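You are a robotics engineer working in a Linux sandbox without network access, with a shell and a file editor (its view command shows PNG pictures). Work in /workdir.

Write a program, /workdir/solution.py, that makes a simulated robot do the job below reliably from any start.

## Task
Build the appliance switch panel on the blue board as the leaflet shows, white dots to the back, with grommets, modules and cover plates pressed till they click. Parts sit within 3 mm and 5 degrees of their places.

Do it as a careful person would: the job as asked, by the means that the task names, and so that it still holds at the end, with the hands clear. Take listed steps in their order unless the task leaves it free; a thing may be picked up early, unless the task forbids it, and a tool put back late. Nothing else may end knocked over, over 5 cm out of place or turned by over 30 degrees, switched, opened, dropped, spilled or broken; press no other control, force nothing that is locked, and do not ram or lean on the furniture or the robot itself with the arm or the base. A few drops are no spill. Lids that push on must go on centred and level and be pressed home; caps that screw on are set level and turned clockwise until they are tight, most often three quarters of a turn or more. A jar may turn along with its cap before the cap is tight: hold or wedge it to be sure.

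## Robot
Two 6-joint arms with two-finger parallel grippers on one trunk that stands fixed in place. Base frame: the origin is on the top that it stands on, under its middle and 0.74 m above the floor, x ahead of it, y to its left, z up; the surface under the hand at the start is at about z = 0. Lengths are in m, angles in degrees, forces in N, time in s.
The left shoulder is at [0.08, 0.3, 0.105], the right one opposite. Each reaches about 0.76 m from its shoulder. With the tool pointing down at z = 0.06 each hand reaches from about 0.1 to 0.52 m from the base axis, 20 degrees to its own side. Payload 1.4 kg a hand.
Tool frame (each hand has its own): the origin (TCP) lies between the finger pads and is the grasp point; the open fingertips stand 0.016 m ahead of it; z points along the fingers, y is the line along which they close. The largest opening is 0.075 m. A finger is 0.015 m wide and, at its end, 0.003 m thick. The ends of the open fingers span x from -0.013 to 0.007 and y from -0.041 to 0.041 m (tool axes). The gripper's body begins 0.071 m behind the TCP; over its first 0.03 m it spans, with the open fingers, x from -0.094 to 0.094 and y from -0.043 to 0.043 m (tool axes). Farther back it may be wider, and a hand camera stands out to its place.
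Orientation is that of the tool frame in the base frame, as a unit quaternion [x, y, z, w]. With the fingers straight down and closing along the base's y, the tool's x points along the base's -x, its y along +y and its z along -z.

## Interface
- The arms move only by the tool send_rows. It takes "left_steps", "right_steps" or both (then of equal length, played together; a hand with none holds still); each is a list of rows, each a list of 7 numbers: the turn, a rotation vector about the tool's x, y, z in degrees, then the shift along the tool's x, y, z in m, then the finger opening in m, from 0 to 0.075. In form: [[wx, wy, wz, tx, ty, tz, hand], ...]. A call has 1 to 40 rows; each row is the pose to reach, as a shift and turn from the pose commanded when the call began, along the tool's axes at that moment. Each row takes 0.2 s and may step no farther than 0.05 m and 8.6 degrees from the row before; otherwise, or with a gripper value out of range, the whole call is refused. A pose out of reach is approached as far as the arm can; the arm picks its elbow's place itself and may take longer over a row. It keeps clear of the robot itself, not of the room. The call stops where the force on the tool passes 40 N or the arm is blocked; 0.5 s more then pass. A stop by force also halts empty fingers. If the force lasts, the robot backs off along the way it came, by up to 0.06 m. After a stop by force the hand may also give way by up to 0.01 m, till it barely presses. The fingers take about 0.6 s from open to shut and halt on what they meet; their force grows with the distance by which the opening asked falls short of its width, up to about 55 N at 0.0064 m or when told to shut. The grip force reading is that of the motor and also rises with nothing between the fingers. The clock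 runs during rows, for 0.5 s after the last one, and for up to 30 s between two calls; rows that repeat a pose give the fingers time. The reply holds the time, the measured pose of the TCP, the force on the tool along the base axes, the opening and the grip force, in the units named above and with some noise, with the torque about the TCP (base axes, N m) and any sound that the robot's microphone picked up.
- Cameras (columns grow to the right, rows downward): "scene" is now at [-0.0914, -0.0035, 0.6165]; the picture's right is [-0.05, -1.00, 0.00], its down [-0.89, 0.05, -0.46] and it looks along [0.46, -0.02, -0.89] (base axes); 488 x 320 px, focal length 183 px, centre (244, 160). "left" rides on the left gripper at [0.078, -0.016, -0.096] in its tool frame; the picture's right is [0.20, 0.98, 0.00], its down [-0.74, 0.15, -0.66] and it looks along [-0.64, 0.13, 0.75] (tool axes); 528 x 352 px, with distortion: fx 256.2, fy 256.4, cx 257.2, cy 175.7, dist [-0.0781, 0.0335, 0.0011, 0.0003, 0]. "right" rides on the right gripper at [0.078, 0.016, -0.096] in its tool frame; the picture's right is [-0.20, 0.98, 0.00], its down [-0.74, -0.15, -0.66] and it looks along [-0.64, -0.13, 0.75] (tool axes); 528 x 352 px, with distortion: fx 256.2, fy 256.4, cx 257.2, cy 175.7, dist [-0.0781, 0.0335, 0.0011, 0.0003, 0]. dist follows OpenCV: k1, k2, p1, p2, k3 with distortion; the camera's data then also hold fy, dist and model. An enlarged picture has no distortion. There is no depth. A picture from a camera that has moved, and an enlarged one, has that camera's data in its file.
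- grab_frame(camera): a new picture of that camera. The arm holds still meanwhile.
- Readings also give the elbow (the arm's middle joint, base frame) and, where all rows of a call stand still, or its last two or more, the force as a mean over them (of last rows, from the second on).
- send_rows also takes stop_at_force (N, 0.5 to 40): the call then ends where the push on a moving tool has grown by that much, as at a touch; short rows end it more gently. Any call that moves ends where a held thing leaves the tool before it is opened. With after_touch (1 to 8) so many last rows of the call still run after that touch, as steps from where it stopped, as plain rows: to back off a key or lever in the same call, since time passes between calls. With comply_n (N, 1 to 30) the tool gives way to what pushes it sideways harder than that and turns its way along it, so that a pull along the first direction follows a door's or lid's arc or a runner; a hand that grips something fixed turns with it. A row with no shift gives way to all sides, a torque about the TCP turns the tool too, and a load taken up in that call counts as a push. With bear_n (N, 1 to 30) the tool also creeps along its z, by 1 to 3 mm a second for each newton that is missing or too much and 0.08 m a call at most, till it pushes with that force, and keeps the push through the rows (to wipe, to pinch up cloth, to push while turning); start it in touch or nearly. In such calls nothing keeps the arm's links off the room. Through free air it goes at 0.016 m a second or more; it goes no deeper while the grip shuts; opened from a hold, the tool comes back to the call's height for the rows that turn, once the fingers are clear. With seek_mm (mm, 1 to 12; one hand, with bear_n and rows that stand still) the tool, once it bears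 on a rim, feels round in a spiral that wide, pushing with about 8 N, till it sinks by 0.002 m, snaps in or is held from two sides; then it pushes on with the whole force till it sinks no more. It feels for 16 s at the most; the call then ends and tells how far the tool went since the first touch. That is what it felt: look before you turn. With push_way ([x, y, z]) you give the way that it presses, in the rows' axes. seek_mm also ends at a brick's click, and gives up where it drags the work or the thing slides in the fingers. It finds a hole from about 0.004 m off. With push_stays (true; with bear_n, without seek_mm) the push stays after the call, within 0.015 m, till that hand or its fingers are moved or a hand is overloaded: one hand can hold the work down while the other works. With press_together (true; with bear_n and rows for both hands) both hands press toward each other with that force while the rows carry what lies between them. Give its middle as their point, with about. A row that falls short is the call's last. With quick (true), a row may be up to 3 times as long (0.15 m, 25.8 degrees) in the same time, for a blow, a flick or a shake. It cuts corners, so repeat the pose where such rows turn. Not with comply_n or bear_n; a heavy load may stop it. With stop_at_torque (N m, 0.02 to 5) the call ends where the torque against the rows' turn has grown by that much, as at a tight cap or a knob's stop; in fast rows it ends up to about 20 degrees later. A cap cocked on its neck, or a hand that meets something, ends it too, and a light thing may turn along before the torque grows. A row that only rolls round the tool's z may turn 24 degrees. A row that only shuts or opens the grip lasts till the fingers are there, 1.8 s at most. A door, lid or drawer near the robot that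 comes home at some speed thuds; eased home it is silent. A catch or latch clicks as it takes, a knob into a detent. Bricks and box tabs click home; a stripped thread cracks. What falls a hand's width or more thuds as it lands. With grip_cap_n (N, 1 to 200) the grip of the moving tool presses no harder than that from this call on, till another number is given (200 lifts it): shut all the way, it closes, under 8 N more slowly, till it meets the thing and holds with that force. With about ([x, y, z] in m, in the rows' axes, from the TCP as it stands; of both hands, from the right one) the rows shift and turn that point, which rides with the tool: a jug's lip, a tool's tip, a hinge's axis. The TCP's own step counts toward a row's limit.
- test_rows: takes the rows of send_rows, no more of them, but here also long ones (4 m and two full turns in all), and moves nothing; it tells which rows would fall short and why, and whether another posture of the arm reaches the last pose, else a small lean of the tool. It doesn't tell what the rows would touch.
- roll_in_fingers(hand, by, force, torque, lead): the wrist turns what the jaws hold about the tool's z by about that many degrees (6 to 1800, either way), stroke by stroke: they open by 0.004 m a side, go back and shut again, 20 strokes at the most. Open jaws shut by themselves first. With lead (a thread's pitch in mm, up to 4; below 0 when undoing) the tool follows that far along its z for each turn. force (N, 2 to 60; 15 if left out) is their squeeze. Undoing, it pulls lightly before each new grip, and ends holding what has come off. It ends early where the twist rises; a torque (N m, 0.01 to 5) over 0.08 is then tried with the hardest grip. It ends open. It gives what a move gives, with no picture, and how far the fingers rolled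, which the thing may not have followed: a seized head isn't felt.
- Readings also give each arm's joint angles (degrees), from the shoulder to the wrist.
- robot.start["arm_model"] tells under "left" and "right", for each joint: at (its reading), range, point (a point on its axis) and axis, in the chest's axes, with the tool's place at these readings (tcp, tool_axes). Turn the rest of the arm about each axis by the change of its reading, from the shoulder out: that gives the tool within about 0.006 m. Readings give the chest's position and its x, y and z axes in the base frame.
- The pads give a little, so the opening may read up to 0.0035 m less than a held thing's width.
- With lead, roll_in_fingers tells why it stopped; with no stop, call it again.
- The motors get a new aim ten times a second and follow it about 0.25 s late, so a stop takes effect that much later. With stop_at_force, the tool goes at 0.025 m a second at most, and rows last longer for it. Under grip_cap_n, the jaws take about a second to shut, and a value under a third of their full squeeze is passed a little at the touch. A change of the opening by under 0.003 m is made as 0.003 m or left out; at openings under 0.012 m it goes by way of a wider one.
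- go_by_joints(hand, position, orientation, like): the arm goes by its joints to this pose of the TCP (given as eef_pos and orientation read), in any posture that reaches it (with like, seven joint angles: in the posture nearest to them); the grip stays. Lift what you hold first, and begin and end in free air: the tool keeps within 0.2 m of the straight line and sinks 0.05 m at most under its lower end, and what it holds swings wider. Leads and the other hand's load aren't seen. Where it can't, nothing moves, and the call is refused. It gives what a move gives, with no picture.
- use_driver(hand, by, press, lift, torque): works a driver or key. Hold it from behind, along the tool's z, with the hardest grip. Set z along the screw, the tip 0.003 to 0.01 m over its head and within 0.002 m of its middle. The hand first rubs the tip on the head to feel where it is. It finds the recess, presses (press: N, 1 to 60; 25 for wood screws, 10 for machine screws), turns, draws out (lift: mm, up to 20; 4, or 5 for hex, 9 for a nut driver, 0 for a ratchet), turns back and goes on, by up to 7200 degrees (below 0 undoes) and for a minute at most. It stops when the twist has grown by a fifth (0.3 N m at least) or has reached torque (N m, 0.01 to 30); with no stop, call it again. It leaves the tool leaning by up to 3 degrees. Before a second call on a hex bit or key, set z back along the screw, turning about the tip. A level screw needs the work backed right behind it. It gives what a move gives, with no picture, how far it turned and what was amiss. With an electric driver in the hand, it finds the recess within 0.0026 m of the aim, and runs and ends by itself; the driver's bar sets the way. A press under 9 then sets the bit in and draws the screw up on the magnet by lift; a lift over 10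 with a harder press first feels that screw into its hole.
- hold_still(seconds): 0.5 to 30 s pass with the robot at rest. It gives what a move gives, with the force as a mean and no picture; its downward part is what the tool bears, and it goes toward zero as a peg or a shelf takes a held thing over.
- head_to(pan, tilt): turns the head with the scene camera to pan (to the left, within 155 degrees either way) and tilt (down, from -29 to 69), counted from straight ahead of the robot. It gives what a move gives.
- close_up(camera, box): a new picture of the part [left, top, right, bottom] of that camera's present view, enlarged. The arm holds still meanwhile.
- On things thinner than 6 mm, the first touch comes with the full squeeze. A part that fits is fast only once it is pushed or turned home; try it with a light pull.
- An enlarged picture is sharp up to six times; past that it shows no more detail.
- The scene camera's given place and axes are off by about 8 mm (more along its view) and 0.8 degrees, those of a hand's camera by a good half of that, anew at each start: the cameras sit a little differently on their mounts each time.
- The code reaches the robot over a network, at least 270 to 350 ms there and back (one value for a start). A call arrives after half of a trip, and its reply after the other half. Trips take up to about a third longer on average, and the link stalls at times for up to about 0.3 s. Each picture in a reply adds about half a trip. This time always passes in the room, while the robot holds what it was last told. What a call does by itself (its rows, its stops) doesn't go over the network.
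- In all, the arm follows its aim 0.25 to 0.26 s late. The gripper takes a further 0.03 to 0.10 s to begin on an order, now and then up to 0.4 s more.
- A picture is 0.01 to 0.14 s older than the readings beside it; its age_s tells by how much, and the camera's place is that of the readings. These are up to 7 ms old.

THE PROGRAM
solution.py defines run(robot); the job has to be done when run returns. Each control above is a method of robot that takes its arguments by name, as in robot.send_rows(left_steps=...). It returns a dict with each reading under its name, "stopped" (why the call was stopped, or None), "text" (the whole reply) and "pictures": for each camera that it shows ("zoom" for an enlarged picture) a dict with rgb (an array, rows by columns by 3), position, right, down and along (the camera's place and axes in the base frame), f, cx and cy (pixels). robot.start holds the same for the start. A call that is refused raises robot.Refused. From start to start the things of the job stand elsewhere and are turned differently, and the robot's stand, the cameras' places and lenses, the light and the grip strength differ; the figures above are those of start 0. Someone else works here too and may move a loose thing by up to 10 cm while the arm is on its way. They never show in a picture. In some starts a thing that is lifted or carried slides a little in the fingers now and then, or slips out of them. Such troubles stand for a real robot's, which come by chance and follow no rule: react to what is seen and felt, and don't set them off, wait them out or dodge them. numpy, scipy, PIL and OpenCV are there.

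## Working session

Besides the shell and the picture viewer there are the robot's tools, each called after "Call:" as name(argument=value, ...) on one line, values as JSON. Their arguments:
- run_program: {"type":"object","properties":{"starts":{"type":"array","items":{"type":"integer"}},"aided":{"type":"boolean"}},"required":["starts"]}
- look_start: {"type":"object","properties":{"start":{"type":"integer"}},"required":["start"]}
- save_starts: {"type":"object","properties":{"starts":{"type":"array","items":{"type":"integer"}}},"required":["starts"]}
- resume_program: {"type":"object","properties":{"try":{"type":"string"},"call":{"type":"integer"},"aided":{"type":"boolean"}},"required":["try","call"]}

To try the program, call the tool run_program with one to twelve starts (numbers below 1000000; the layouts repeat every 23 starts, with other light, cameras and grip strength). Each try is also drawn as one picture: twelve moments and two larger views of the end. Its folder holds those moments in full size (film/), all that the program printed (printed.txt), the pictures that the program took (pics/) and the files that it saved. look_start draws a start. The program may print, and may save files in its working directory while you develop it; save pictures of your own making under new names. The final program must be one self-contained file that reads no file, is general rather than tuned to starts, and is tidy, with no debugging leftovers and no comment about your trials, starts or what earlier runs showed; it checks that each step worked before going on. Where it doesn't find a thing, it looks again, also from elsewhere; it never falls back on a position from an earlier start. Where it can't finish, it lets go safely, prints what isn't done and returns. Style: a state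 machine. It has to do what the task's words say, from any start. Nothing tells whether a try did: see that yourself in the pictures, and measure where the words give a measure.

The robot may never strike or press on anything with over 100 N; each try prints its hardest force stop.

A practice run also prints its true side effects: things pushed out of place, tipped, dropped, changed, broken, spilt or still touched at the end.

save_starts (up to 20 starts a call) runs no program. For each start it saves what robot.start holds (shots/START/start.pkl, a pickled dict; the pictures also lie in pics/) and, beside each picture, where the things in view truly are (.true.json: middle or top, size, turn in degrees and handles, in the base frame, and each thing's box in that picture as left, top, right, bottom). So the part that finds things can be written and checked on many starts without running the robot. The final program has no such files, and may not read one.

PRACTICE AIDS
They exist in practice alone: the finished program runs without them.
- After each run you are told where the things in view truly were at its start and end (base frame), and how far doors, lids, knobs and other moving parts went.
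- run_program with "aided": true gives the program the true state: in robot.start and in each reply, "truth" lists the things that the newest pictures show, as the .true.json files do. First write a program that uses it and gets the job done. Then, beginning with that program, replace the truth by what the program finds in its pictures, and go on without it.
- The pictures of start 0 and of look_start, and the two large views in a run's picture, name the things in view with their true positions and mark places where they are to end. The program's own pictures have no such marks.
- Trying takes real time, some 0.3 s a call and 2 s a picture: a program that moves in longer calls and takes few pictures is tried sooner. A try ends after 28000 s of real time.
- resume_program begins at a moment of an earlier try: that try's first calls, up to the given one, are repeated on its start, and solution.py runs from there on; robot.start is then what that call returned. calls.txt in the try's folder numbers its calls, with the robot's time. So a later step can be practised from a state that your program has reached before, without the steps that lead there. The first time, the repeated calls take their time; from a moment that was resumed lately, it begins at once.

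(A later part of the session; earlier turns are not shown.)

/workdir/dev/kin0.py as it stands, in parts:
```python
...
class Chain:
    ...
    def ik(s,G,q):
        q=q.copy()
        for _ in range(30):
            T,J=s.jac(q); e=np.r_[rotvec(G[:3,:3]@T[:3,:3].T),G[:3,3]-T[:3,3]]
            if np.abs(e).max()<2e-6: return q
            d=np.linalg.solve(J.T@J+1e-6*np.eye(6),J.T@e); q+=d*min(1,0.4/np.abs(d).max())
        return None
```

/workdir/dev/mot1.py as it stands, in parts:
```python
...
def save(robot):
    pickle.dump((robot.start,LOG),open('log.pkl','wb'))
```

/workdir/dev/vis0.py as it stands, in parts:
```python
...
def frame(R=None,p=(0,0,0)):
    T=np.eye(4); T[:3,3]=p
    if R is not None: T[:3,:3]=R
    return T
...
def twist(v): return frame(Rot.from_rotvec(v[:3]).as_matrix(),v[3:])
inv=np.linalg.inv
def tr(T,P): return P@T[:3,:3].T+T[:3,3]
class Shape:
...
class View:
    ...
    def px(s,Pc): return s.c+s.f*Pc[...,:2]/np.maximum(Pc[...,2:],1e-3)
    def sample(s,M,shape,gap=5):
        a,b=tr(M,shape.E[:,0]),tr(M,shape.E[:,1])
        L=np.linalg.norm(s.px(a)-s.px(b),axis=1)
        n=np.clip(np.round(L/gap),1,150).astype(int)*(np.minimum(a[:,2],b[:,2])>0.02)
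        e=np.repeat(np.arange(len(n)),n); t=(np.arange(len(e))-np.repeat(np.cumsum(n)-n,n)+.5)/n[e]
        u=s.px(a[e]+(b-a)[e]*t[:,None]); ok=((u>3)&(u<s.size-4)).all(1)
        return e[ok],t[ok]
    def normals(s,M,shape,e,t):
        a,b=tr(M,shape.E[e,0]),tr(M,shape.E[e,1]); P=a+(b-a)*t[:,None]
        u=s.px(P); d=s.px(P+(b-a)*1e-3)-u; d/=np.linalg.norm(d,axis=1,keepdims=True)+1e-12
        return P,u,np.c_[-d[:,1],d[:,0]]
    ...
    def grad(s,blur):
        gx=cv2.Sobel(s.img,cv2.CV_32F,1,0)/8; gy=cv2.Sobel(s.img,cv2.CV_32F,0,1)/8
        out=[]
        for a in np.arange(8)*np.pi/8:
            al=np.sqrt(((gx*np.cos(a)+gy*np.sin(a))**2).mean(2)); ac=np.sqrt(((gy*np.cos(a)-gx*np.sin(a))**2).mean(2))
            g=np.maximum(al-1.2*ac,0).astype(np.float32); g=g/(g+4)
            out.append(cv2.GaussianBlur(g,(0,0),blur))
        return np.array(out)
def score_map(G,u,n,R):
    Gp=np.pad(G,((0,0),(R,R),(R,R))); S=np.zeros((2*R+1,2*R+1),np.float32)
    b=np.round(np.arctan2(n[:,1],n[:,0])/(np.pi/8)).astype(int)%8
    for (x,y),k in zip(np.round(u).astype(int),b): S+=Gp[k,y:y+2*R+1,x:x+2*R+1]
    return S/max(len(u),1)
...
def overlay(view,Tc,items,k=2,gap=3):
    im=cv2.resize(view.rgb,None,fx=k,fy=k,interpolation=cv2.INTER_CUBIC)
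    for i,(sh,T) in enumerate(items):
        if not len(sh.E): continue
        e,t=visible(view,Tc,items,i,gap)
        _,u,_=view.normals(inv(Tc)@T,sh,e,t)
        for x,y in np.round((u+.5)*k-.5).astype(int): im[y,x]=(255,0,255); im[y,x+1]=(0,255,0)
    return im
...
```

```bash
cd /workdir && cat > dev/fr1.py <<'E'
import sys,pickle; sys.path.insert(0,'/workdir/dev')
from kin0 import *
np.set_printoptions(precision=2,suppress=True,linewidth=200)
for run in sys.argv[1:]:
    st,LOG=pickle.load(open(f'/workdir/runs/{run}/log.pkl','rb')); C=Chain(st,'right'); qp=None; R=[]
    for l in LOG:
        if l[0]!='move' or l[1]!='right': continue
        r=l[5]; q=C.ik(frame(Rot.from_quat(r['right_orientation']).as_matrix(),r['right_eef_pos']),np.radians(r['right_joint angles'])[C.J])
        qc=C.ik(frame(l[3],l[2]),q)
        if qp is not None:
            R.append((np.degrees(q),np.degrees(q-qp),np.degrees(qc-q)))
            if run==sys.argv[1]: print(np.degrees(q).round(0),np.degrees(q-qp).round(1),np.degrees(qc-q),r['right_contact_force'])
        qp=q
    R=np.array(R)
    for j in range(6):
        p,m=R[R[:,1,j]>1.5,2,j],R[R[:,1,j]<-1.5,2,j]
        print(run,j,'+ %.2f (%.2f)  - %.2f (%.2f)'%(p.mean(),p.std(),m.mean(),m.std()))
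E
python3 dev/fr1.py 011_start1 011_start4 011_start13
```

```text
[63.  4. 99. 77. 90.  0.] [ 62.8 -19.8  28.4  -6.9  -0.   -0.2] [ 0.15  0.01  0.17 -0.31  0.22  0.08] [0.9, 0.3, 0.2]
[ 63.   4. 100.  77.  90.   0.] [ 0.1 -0.2  0.3 -0.1 -0.   0.1] [ 0.1   0.19 -0.13 -0.19  0.22  0.03] [0.2, 0.8, 1.6]
[ 63.   4. 100.  77.  90.   0.] [-0.  0. -0.  0. -0. -0.] [ 0.1   0.19 -0.13 -0.19  0.22  0.03] [0.1, 0.1, 0.0]
[ 63.   4. 100.  77.  90.   0.] [-0.  0. -0.  0.  0. -0.] [ 0.12  0.18 -0.12 -0.19  0.22  0.05] [0.2, 0.1, 0.0]
[ 63.   4. 100.  77.  90.   0.] [ 0.   0.1 -0.1 -0.1  0.1 -0.1] [ 0.08  0.09 -0.04 -0.09  0.16  0.11] [-0.2, -0.2, -0.4]
[ 50.   5. 101.  74.  95.  84.] [-13.1   0.8   1.3  -2.9   5.   83.6] [-0.13  0.29  0.04 -0.18  0.14  0.18] [1.1, 0.9, 0.8]
[44.  8. 96. 76. 90.  9.] [ -6.1   3.1  -4.8   1.8  -4.6 -75. ] [-0.1   0.29 -0.33  0.27 -0.14 -0.26] [-1.2, -0.7, -0.5]
[17. 24. 76. 78. 94. 53.] [-27.   16.1 -20.5   2.    3.6  44.6] [-0.13  0.36 -0.51  0.33  0.08  0.42] [0.8, 0.9, 0.5]
[18. 24. 74. 79. 94. 54.] [ 0.5  0.2 -1.2  0.9  0.   0.9] [ 0.23  0.45 -0.56  0.46  0.11  0.43] [-0.4, -0.3, -0.7]
[ -8.   4.  99.  74.  87. -54.] [ -25.8  -19.5   24.9   -4.4   -7.  -108. ] [-0.08 -0.48  0.33 -0.19 -0.25 -0.22] [2.1, 0.6, 0.8]
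[ -1.  21.  77.  84. 105.  96.] [  7.2  16.7 -22.4   9.4  18.1 150.1] [ 0.16  0.28 -0.2   0.08  0.31  0.22] [-2.7, -0.6, -1.8]
[ 20.  17.  84.  73.  76. -67.] [  21.5   -3.7    7.4  -10.7  -29.3 -163.6] [ 0.2  -0.46  0.35 -0.42 -0.06 -0.23] [1.9, 0.1, 0.7]
[ 20.  16.  85.  73.  76. -68.] [-0.2 -1.2  0.9  0.1  0.1 -0.4] [-0.1  -0.48  0.42 -0.12 -0.18 -0.33] [3.0, 1.4, 0.3]
[-17.   6.  96.  73.  98.  52.] [-37.7 -10.6  10.3  -0.1  21.8 119.8] [-0.04 -0.42  0.32  0.11  0.3   0.37] [0.3, 0.4, -0.4]
[-21.  38.  51.  84.  90.  -7.] [ -3.2  32.7 -44.8  10.8  -7.2 -59.5] [-0.19  0.46 -0.42  0.26 -0.36 -0.14] [0.1, 0.3, 0.3]
[ 48.  12.  89.  71.  81. -46.] [ 68.7 -26.5  37.8 -12.8  -9.7 -39.2] [-0.04 -0.56  0.61 -0.47 -0.43 -0.2 ] [1.1, 0.7, 0.6]
[ 48.  11.  89.  71.  80. -47.] [-0.2 -1.2  0.9  0.3 -0.1 -0. ] [ 0.03 -0.66  0.66 -0.29 -0.32 -0.32] [2.8, 2.7, 1.5]
[ 19.   4.  96.  75.  78. -69.] [-28.4  -6.5   6.4   4.3  -2.5 -22.6] [-0.02 -0.36  0.31  0.08 -0.22  0.09] [1.3, 0.4, 0.7]
[37. 20. 83. 76. 92. 55.] [ 17.6  15.5 -13.    0.5  14.3 124.5] [ 0.13  0.2  -0.21  0.09  0.3   0.17] [3.6, 1.8, 0.4]
[ 40. -23. 117.  82.  97.  68.] [  3.4 -42.   34.1   6.6   4.5  12.1] [ 0.27 -0.06  0.33  0.13  0.27  0.55] [1.0, 0.0, 0.1]
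[ 42. -22. 116.  83.  97.  70.] [ 2.   0.3 -0.5  0.7  0.2  2.2] [ 0.12  0.28 -0.37  0.21  0.21  0.25] [0.4, -0.6, -0.6]
[-25. -13. 113.  71.  99.  42.] [-67.7   9.3  -3.6 -12.4   2.  -27.4] [ 0.13  0.08 -0.24 -0.17  0.24  0.12] [-0.9, 0.4, 0.5]
[ -6. -13. 113.  73. 103.  60.] [18.9  0.1 -0.2  2.   4.1 17.9] [ 0.13  0.28 -0.33  0.14  0.48  0.29] [0.1, -0.9, 0.3]
[ 31. -28. 120.  82. 103.  63.] [ 37.4 -15.6   7.    9.6  -0.5   3. ] [ 0.64 -0.    0.11  0.38  0.25  0.76] [0.6, -1.0, 0.6]
[ 34. -28. 119.  83. 103.  66.] [ 2.9  0.7 -0.6  1.   0.3  2.8] [ 0.12  0.01 -0.34  0.31  0.14  0.34] [0.6, -0.5, -0.6]
[ -3.  13.  85.  75.  79. -56.] [ -37.1   40.8  -33.6   -8.7  -23.8 -122.1] [-0.17  0.21 -0.22 -0.29 -0.24 -0.23] [-0.5, -0.2, -0.5]
[ -4.  16.  85.  79.  85. -93.] [ -1.1   3.   -0.    4.2   6.3 -37.2] [-0.15 -0.02  0.26 -0.12  0.35 -0.38] [-2.0, 0.7, -1.3]
[-15.  -2. 103.  68.  86. -23.] [-10.5 -17.8  17.9 -10.6   0.2  70.5] [-0.21 -0.36  0.36 -0.28 -0.23  0.08] [0.5, -0.3, 1.4]
[-15.  -3. 104.  69.  86. -22.] [ 0.1 -1.5  0.8  0.2 -0.1  0.3] [ 0.11 -0.13  0.06  0.22 -0.04  0.14] [0.9, 1.0, 0.9]
[11. 12. 86. 70. 96. 25.] [ 26.1  15.2 -18.    1.8  10.   47.5] [ 0.05  0.24 -0.16  0.07  0.06  0.38] [-3.3, -0.9, -2.2]
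[ 13.  -7. 112.  75.  94.  91.] [  2.2 -18.8  26.2   4.3  -1.5  66.2] [ 0.11 -0.1   0.16  0.26 -0.14  0.31] [2.6, -0.6, 1.1]
[-21. -13. 116.  70.  99.  50.] [-34.2  -5.6   3.5  -4.7   4.6 -41.1] [-0.22 -0.02  0.11 -0.24 -0.03 -0.26] [1.5, 0.3, 2.4]
[-19. -13. 115.  71.  99.  51.] [ 1.7 -0.  -0.4  0.7  0.2  1.3] [-0.3   0.11 -0.3   0.05 -0.01 -0.03] [-0.4, 0.0, -1.3]
[ 48.  12.  87.  74.  87. -25.] [ 67.3  24.9 -28.2   3.5 -11.5 -76.3] [-0.03  0.05 -0.22  0.22 -0.3  -0.18] [-1.0, -1.1, -1.6]
[-11.  -1. 106.  71.  87. -39.] [-59.5 -13.4  19.5  -3.5  -0.4 -13.8] [-0.11  0.06  0.05 -0.03 -0.04 -0.22] [0.2, 0.7, 0.0]
[ 23.  -9. 107.  75. 100.  53.] [34.  -8.1  0.4  4.3 13.2 91.5] [ 0.06 -0.17 -0.28  0.22  0.11  0.14] [-1.6, -0.8, -1.0]
[ 24.  -9. 106.  76. 100.  54.] [ 1.6  0.1 -1.1  1.1  0.2  1.6] [-0.01 -0.04 -0.06  0.02  0.13  0.07] [-0.2, -0.1, -0.1]
[24. 24. 70. 80. 95. 36.] [ -0.2  32.6 -35.6   3.5  -5.2 -18.6] [-0.18  0.41 -0.58  0.43 -0.38 -0.05] [-0.7, -1.1, -1.4]
[ 23. -23. 123.  77.  83. -66.] [  -0.9  -47.    53.2   -2.7  -12.2 -102.3] [-0.11 -0.2   0.41 -0.15 -0.36 -0.33] [0.4, -0.1, 1.7]
011_start1 0 + 0.11 (0.19)  - -0.11 (0.09)
011_start1 1 + 0.23 (0.14)  - -0.22 (0.20)
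011_start1 2 + 0.28 (0.15)  - -0.31 (0.14)
011_start1 3 + 0.20 (0.14)  - -0.25 (0.12)
011_start1 4 + 0.22 (0.14)  - -0.26 (0.11)
011_start1 5 + 0.30 (0.18)  - -0.18 (0.14)
011_start4 0 + 0.26 (0.19)  - -0.18 (0.12)
011_start4 1 + 0.18 (0.13)  - -0.36 (0.09)
011_start4 2 + 0.33 (0.18)  - -0.11 (0.16)
011_start4 3 + -0.01 (0.21)  - -0.31 (0.14)
011_start4 4 + 0.28 (0.13)  - -0.14 (0.11)
011_start4 5 + 0.31 (0.24)  - -0.18 (0.11)
011_start13 0 + 0.13 (0.15)  - -0.13 (0.16)
011_start13 1 + 0.13 (0.16)  - -0.31 (0.15)
011_start13 2 + 0.31 (0.17)  - 0.03 (0.32)
011_start13 3 + -0.03 (0.21)  - -0.25 (0.10)
011_start13 4 + 0.16 (0.17)  - -0.24 (0.11)
011_start13 5 + 0.36 (0.23)  - -0.16 (0.19)
```

```bash
cd /workdir && python3 - <<'E'
import pickle,numpy as np,cv2
from PIL import Image
rows=[]
for run in('011_start1','011_start13'):
    st,LOG=pickle.load(open(f'runs/{run}/log.pkl','rb'))
    P=[l for l in LOG if l[0]=='pic' and l[2]=='finger']
    for l in P: print({k:v for k,v in l[3].items() if k in('f','cx','cy')},l[4]['right_opening'])
    rows.append(np.hstack([(255*(l[3]['rgb']/255.)**.55).astype(np.uint8) for l in P]))
Image.fromarray(np.vstack(rows)).save('pics/m.png')
st,LOG=pickle.load(open(f'runs/008_start0/log.pkl','rb'))
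print([(l[2],round(l[3]['f'])) for l in LOG if l[0]=='pic' and not l[2].startswith('cal')])
st,LOG=pickle.load(open(f'runs/010_start0/log.pkl','rb'))
print([(l[1][0],l[2],round(l[3]['f'])) for l in LOG if l[0]=='pic'])
E
```

```text
{'f': 551.2, 'cx': 257.7, 'cy': 167.8} 0.075
{'f': 551.2, 'cx': 257.7, 'cy': 167.8} 0.04
{'f': 551.2, 'cx': 257.7, 'cy': 167.8} 0.012
{'f': 551.2, 'cx': 257.7, 'cy': 167.8} 0.075
{'f': 551.2, 'cx': 257.7, 'cy': 167.8} 0.04
{'f': 551.2, 'cx': 257.7, 'cy': 167.8} 0.0121
[('s', 183), ('finger_scene', 974), ('s', 183), ('finger_scene', 974), ('s', 183), ('finger_scene', 974), ('finger_full', 245), ('finger', 550), ('finger_full', 245), ('finger', 550), ('finger_full', 245), ('finger', 550), ('finger_full', 245), ('finger', 550), ('finger', 1493)]
[('l', 'x', 256), ('l', 'finger', 986), ('l', 'x', 256), ('l', 'finger', 986), ('r', 'pick', 432), ('r', 'pick', 432), ('r', 'pre', 665), ('r', 'held', 665), ('l', 'x', 256), ('l', 'switch', 1495), ('l', 'x', 256), ('l', 'switch', 1495), ('r', 'pick', 432), ('r', 'pick', 432), ('r', 'pre', 665), ('r', 'held', 665), ('l', 'x', 256), ('l', 'carrier', 1495), ('l', 'x', 256), ('l', 'carrier', 1495), ('r', 'pick', 432), ('r', 'pick', 432), ('r', 'pre', 665), ('r', 'held', 665), ('l', 'x', 256), ('l', 'grommet', 1495)]
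```

View /workdir/pics/m.png

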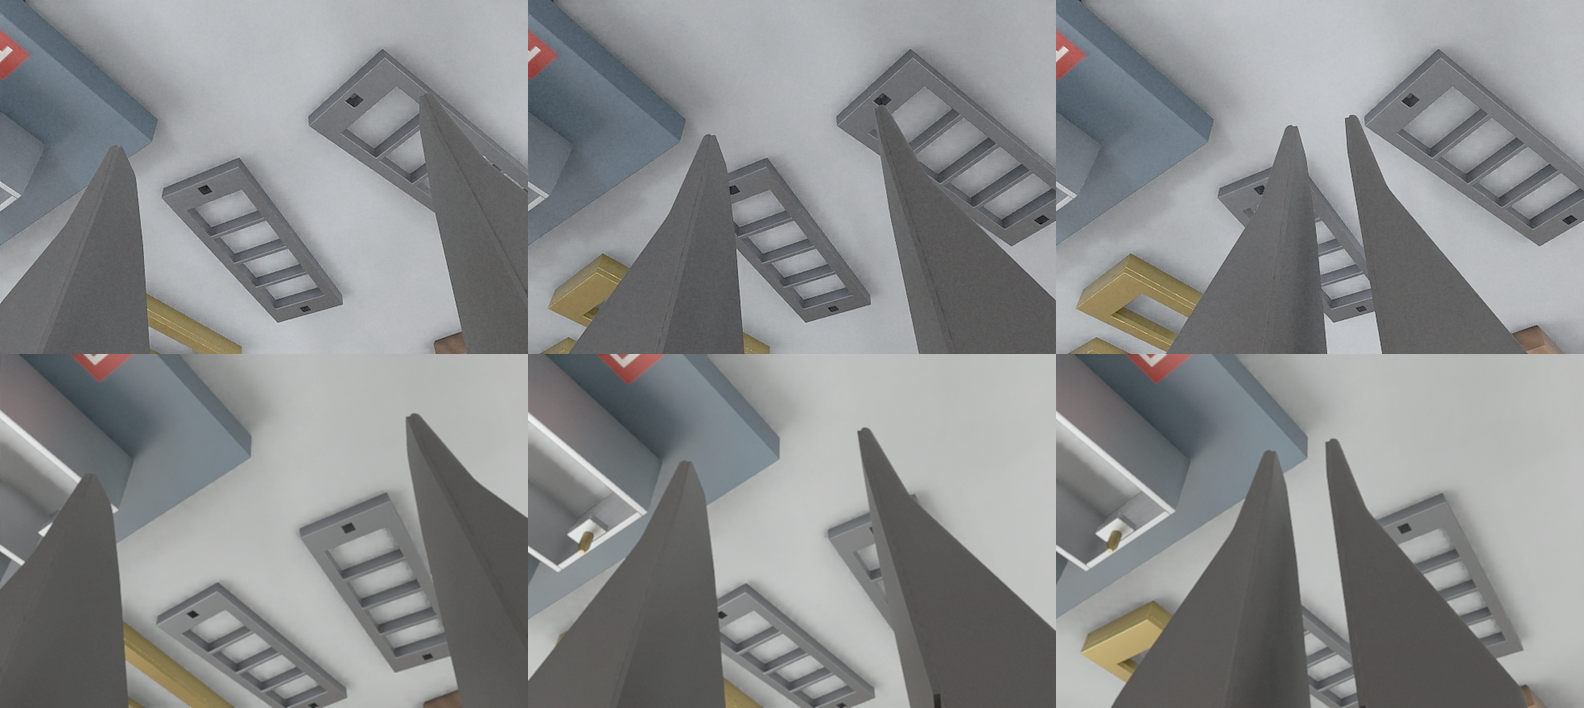

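```bash
cd /workdir && python3 - <<'E'
import pickle,numpy as np,cv2
from PIL import Image
st,LOG=pickle.load(open(f'runs/010_start0/log.pkl','rb'))
P=[l for l in LOG if l[0]=='pic']
g=lambda i:(255*(P[i][3]['rgb']/255.)**.6).astype(np.uint8)
Image.fromarray(np.vstack([np.hstack([g(0),g(1),g(7)]),np.hstack([g(2),g(3),g(23)])])).save('pics/m.png')
E
```

```text
Traceback (most recent call last):
  File "<stdin>", line 6, in <module>
ValueError: all the input array dimensions except for the concatenation axis must match exactly, but along dimension 0, the array at index 0 has size 352 and the array at index 1 has size 354
```

View /workdir/pics/m.png

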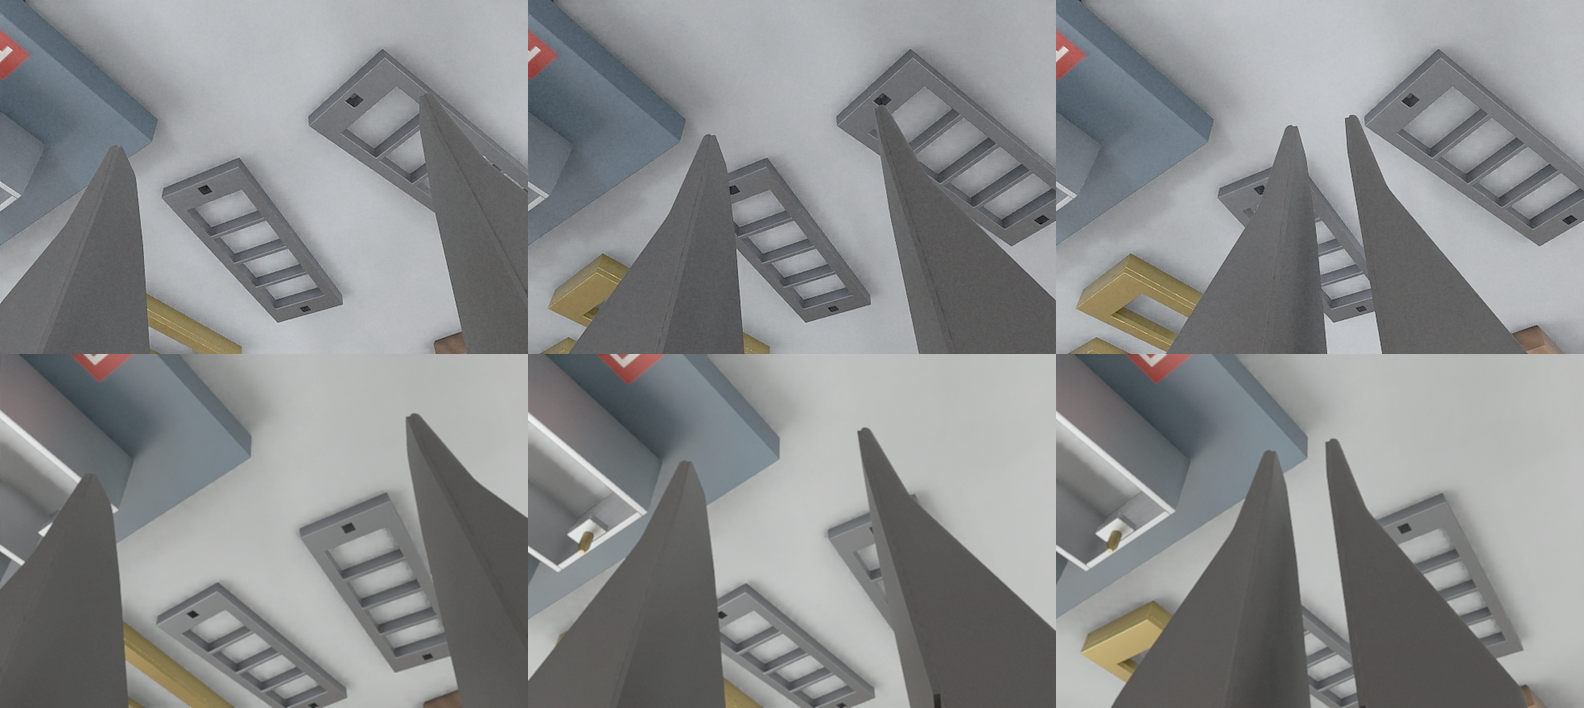

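```bash
cd /workdir && python3 - <<'E'
import pickle,numpy as np,cv2
from PIL import Image
st,LOG=pickle.load(open(f'runs/010_start0/log.pkl','rb'))
P=[l for l in LOG if l[0]=='pic']
g=lambda i:cv2.resize((255*(P[i][3]['rgb']/255.)**.6).astype(np.uint8),(528,352))
Image.fromarray(np.vstack([np.hstack([g(0),g(1),g(7)]),np.hstack([g(2),g(3),g(23)])])).save('pics/m2.png')
E
```

```text
(no output)
```

View /workdir/pics/m2.png

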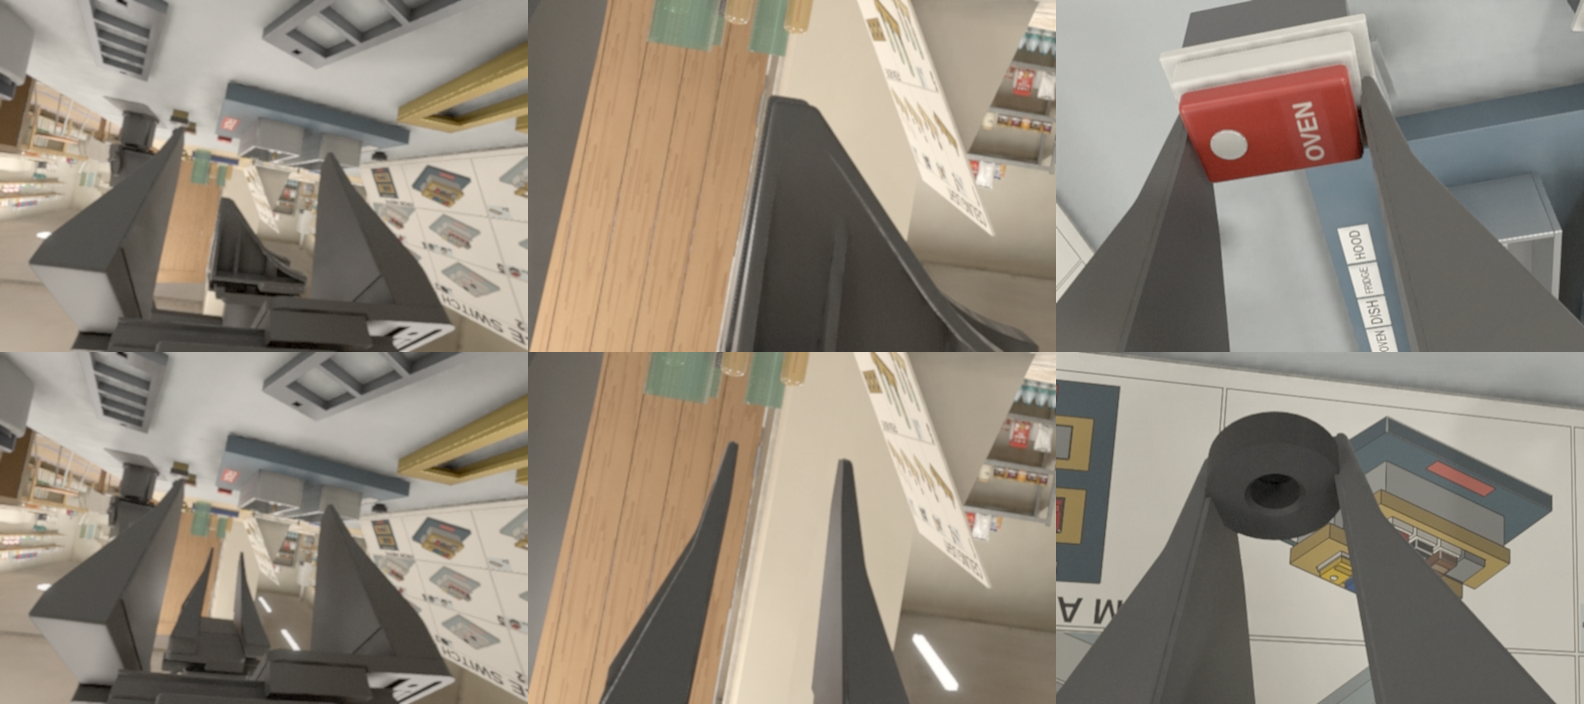

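```bash
cd /workdir && cat > dev/fing.py <<'E'
import sys,pickle; sys.path.insert(0,'/workdir/dev')
from vis0 import *
from scipy.optimize import least_squares
from PIL import Image
np.set_printoptions(precision=2,suppress=True,linewidth=200)
data=[]
for k,run in enumerate(('011_start1','011_start4','011_start13','008_start0')):
    st,LOG=pickle.load(open(f'/workdir/runs/{run}/log.pkl','rb'))
    for l in LOG:
        if l[0]=='pic' and l[2]=='finger' and l[3]['f']<600 and l[4]['right_opening']>.005:
            v=View(l[3]); r=l[4]; tool=frame(Rot.from_quat(r['right_orientation']).as_matrix(),r['right_eef_pos'])
            data.append((k,v,inv(v.T)@tool,r['right_opening']*500))
print(inv(data[0][2])*[1,1,1,1000],inv(data[4][2])*[1,1,1,1000])
# xa,yi,xa2,t0,xk,tk,zk,x2,t2,xc,xd,yi2
p0=np.array([6.2,0,6.5,2.5,6.5,8.7,-15,6.5,20,-6.2,-46,0])
def edges(p,h):
    xa,yi,xa2,t0,xk,tk,zk,x2,t2,xc,xd,yi2=p; E=[]
    for s in(-1,1):
        f=lambda x,t,z:(x,s*(h+t),z)
        E+=[(f(6.2,yi,16),f(6.2,t0,16)),(f(6.2,t0,15),f(xk,tk,zk)),(f(xk,tk,zk),f(x2,t2,-35))]
        if s*h<12: E+=[(f(6.2,yi,16),f(xc,yi,16)),(f(xc,yi,16),f(xd,yi2,-30))]
        elif h>25: E+=[(f(6.2,yi,16),f(xc,yi,16)),(f(xc,yi,16),f(xd,yi2,-30))]
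        else: E+=[(f(6.2,yi,16),f(6.2,yi,16.001))]*2
    return np.array(E)*1e-3
sh=Shape(); sh.S=[]
X=np.zeros((4,6)); p=p0.copy()
def pose(M,x): return twist(np.r_[x[:3]*1e-2,x[3:]*1e-3])@M
for k in range(4):
    best=(0,)
    for dz in range(-8,9,2):
        S=0
        for kk,v,M,h in data:
            if kk!=k: continue
            sh.E=edges(p,h); Mx=pose(M,np.r_[0,0,0,0,0,dz]); e,t=v.sample(Mx,sh,3); _,u,n=v.normals(Mx,sh,e,t); S=S+score_map(v.grad(1.5),u,n,45)
        j=np.unravel_index(S.argmax(),S.shape)
        if S.max()>best[0]: best=(S.max(),(j[1]-45)*133/551,(j[0]-45)*133/551,dz)
    X[k,3:]=best[1:]
print(X)
for s in(6,4,3,2,2,1.5,1,1,.7,.7):
    obs=[]
    for k,v,M,h in data:
        sh.E=edges(p,h); Mx=pose(M,X[k]); e,t=v.sample(Mx,sh,3); _,u,n=v.normals(Mx,sh,e,t); off,st=v.edges(u,n,int(3*s+2))
        w=st/(st+8)*np.exp(-.5*(off/s)**2); w/=w.sum(1,keepdims=True)+.1
        obs.append((e,t,n,u+n*((w*off).sum(1)/(w.sum(1)+1e-9))[:,None],np.sqrt(w.sum(1))))
    def res(z):
        p,X=z[:12],z[12:].reshape(4,6); R=[(p-p0)/5,X[:,:3].ravel()/.8,X[:,3:].ravel()/5]
        for (k,v,M,h),(e,t,n,u,w) in zip(data,obs):
            E=edges(p,h); P=tr(pose(M,X[k]),E[e,0]+(E[e,1]-E[e,0])*t[:,None]); R.append(w*((v.px(P)-u)*n).sum(1)/2)
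        return np.concatenate(R)
    o=least_squares(res,np.r_[p,X.ravel()],loss='soft_l1'); p,X=o.x[:12],o.x[12:].reshape(4,6); print(s,o.fun.std()*2)
print(p); print(X)
ims=[]
for k,v,M,h in data[:3]+data[6:9]:
    sh.E=edges(p,h); im=overlay(v,np.eye(4),[(sh,pose(M,X[k]))],k=2,gap=4); ims.append(im[80:600,150:950])
Image.fromarray(np.vstack([np.hstack(ims[:2]),np.hstack(ims[3:6:2])])).save('/workdir/pics/m.png')
E
python3 dev/fing.py
```

```text
[[  -0.2    -0.74   -0.64   77.79]
 [   0.98   -0.15   -0.13   16.32]
 [   0.     -0.66    0.75  -96.85]
 [   0.      0.      0.   1000.  ]] [[  -0.2    -0.74   -0.64   78.85]
 [   0.98   -0.15   -0.13   15.67]
 [  -0.     -0.66    0.75  -96.1 ]
 [   0.      0.      0.   1000.  ]]
[[ 0.    0.    0.    3.38  9.41  0.  ]
 [ 0.    0.    0.   -0.97  4.1  -4.  ]
 [ 0.    0.    0.   -1.21  0.24 -4.  ]
 [ 0.    0.    0.   -4.1   1.45  4.  ]]
6 1.5830948348668668
4 1.0751051691714386
3 0.8493158010172466
2 0.639265087906246
2 0.6020988119739348
1.5 0.5240699304399492
1 0.4822095498653703
1 0.46288904118675633
0.7 0.42292243720599293
0.7 0.41336085451987636
[  6.2   -0.11   6.5    2.99   6.2    7.6  -10.6    6.12  17.91  -5.79 -43.31   0.64]
[[-0.44 -0.32  0.2   3.72  6.5   2.63]
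 [-0.37 -0.05 -0.07 -0.78  2.88 -3.72]
 [ 0.13  0.06 -0.42 -1.21  0.26 -4.1 ]
 [-0.07  0.26 -1.02 -4.57  1.09  4.39]]
```

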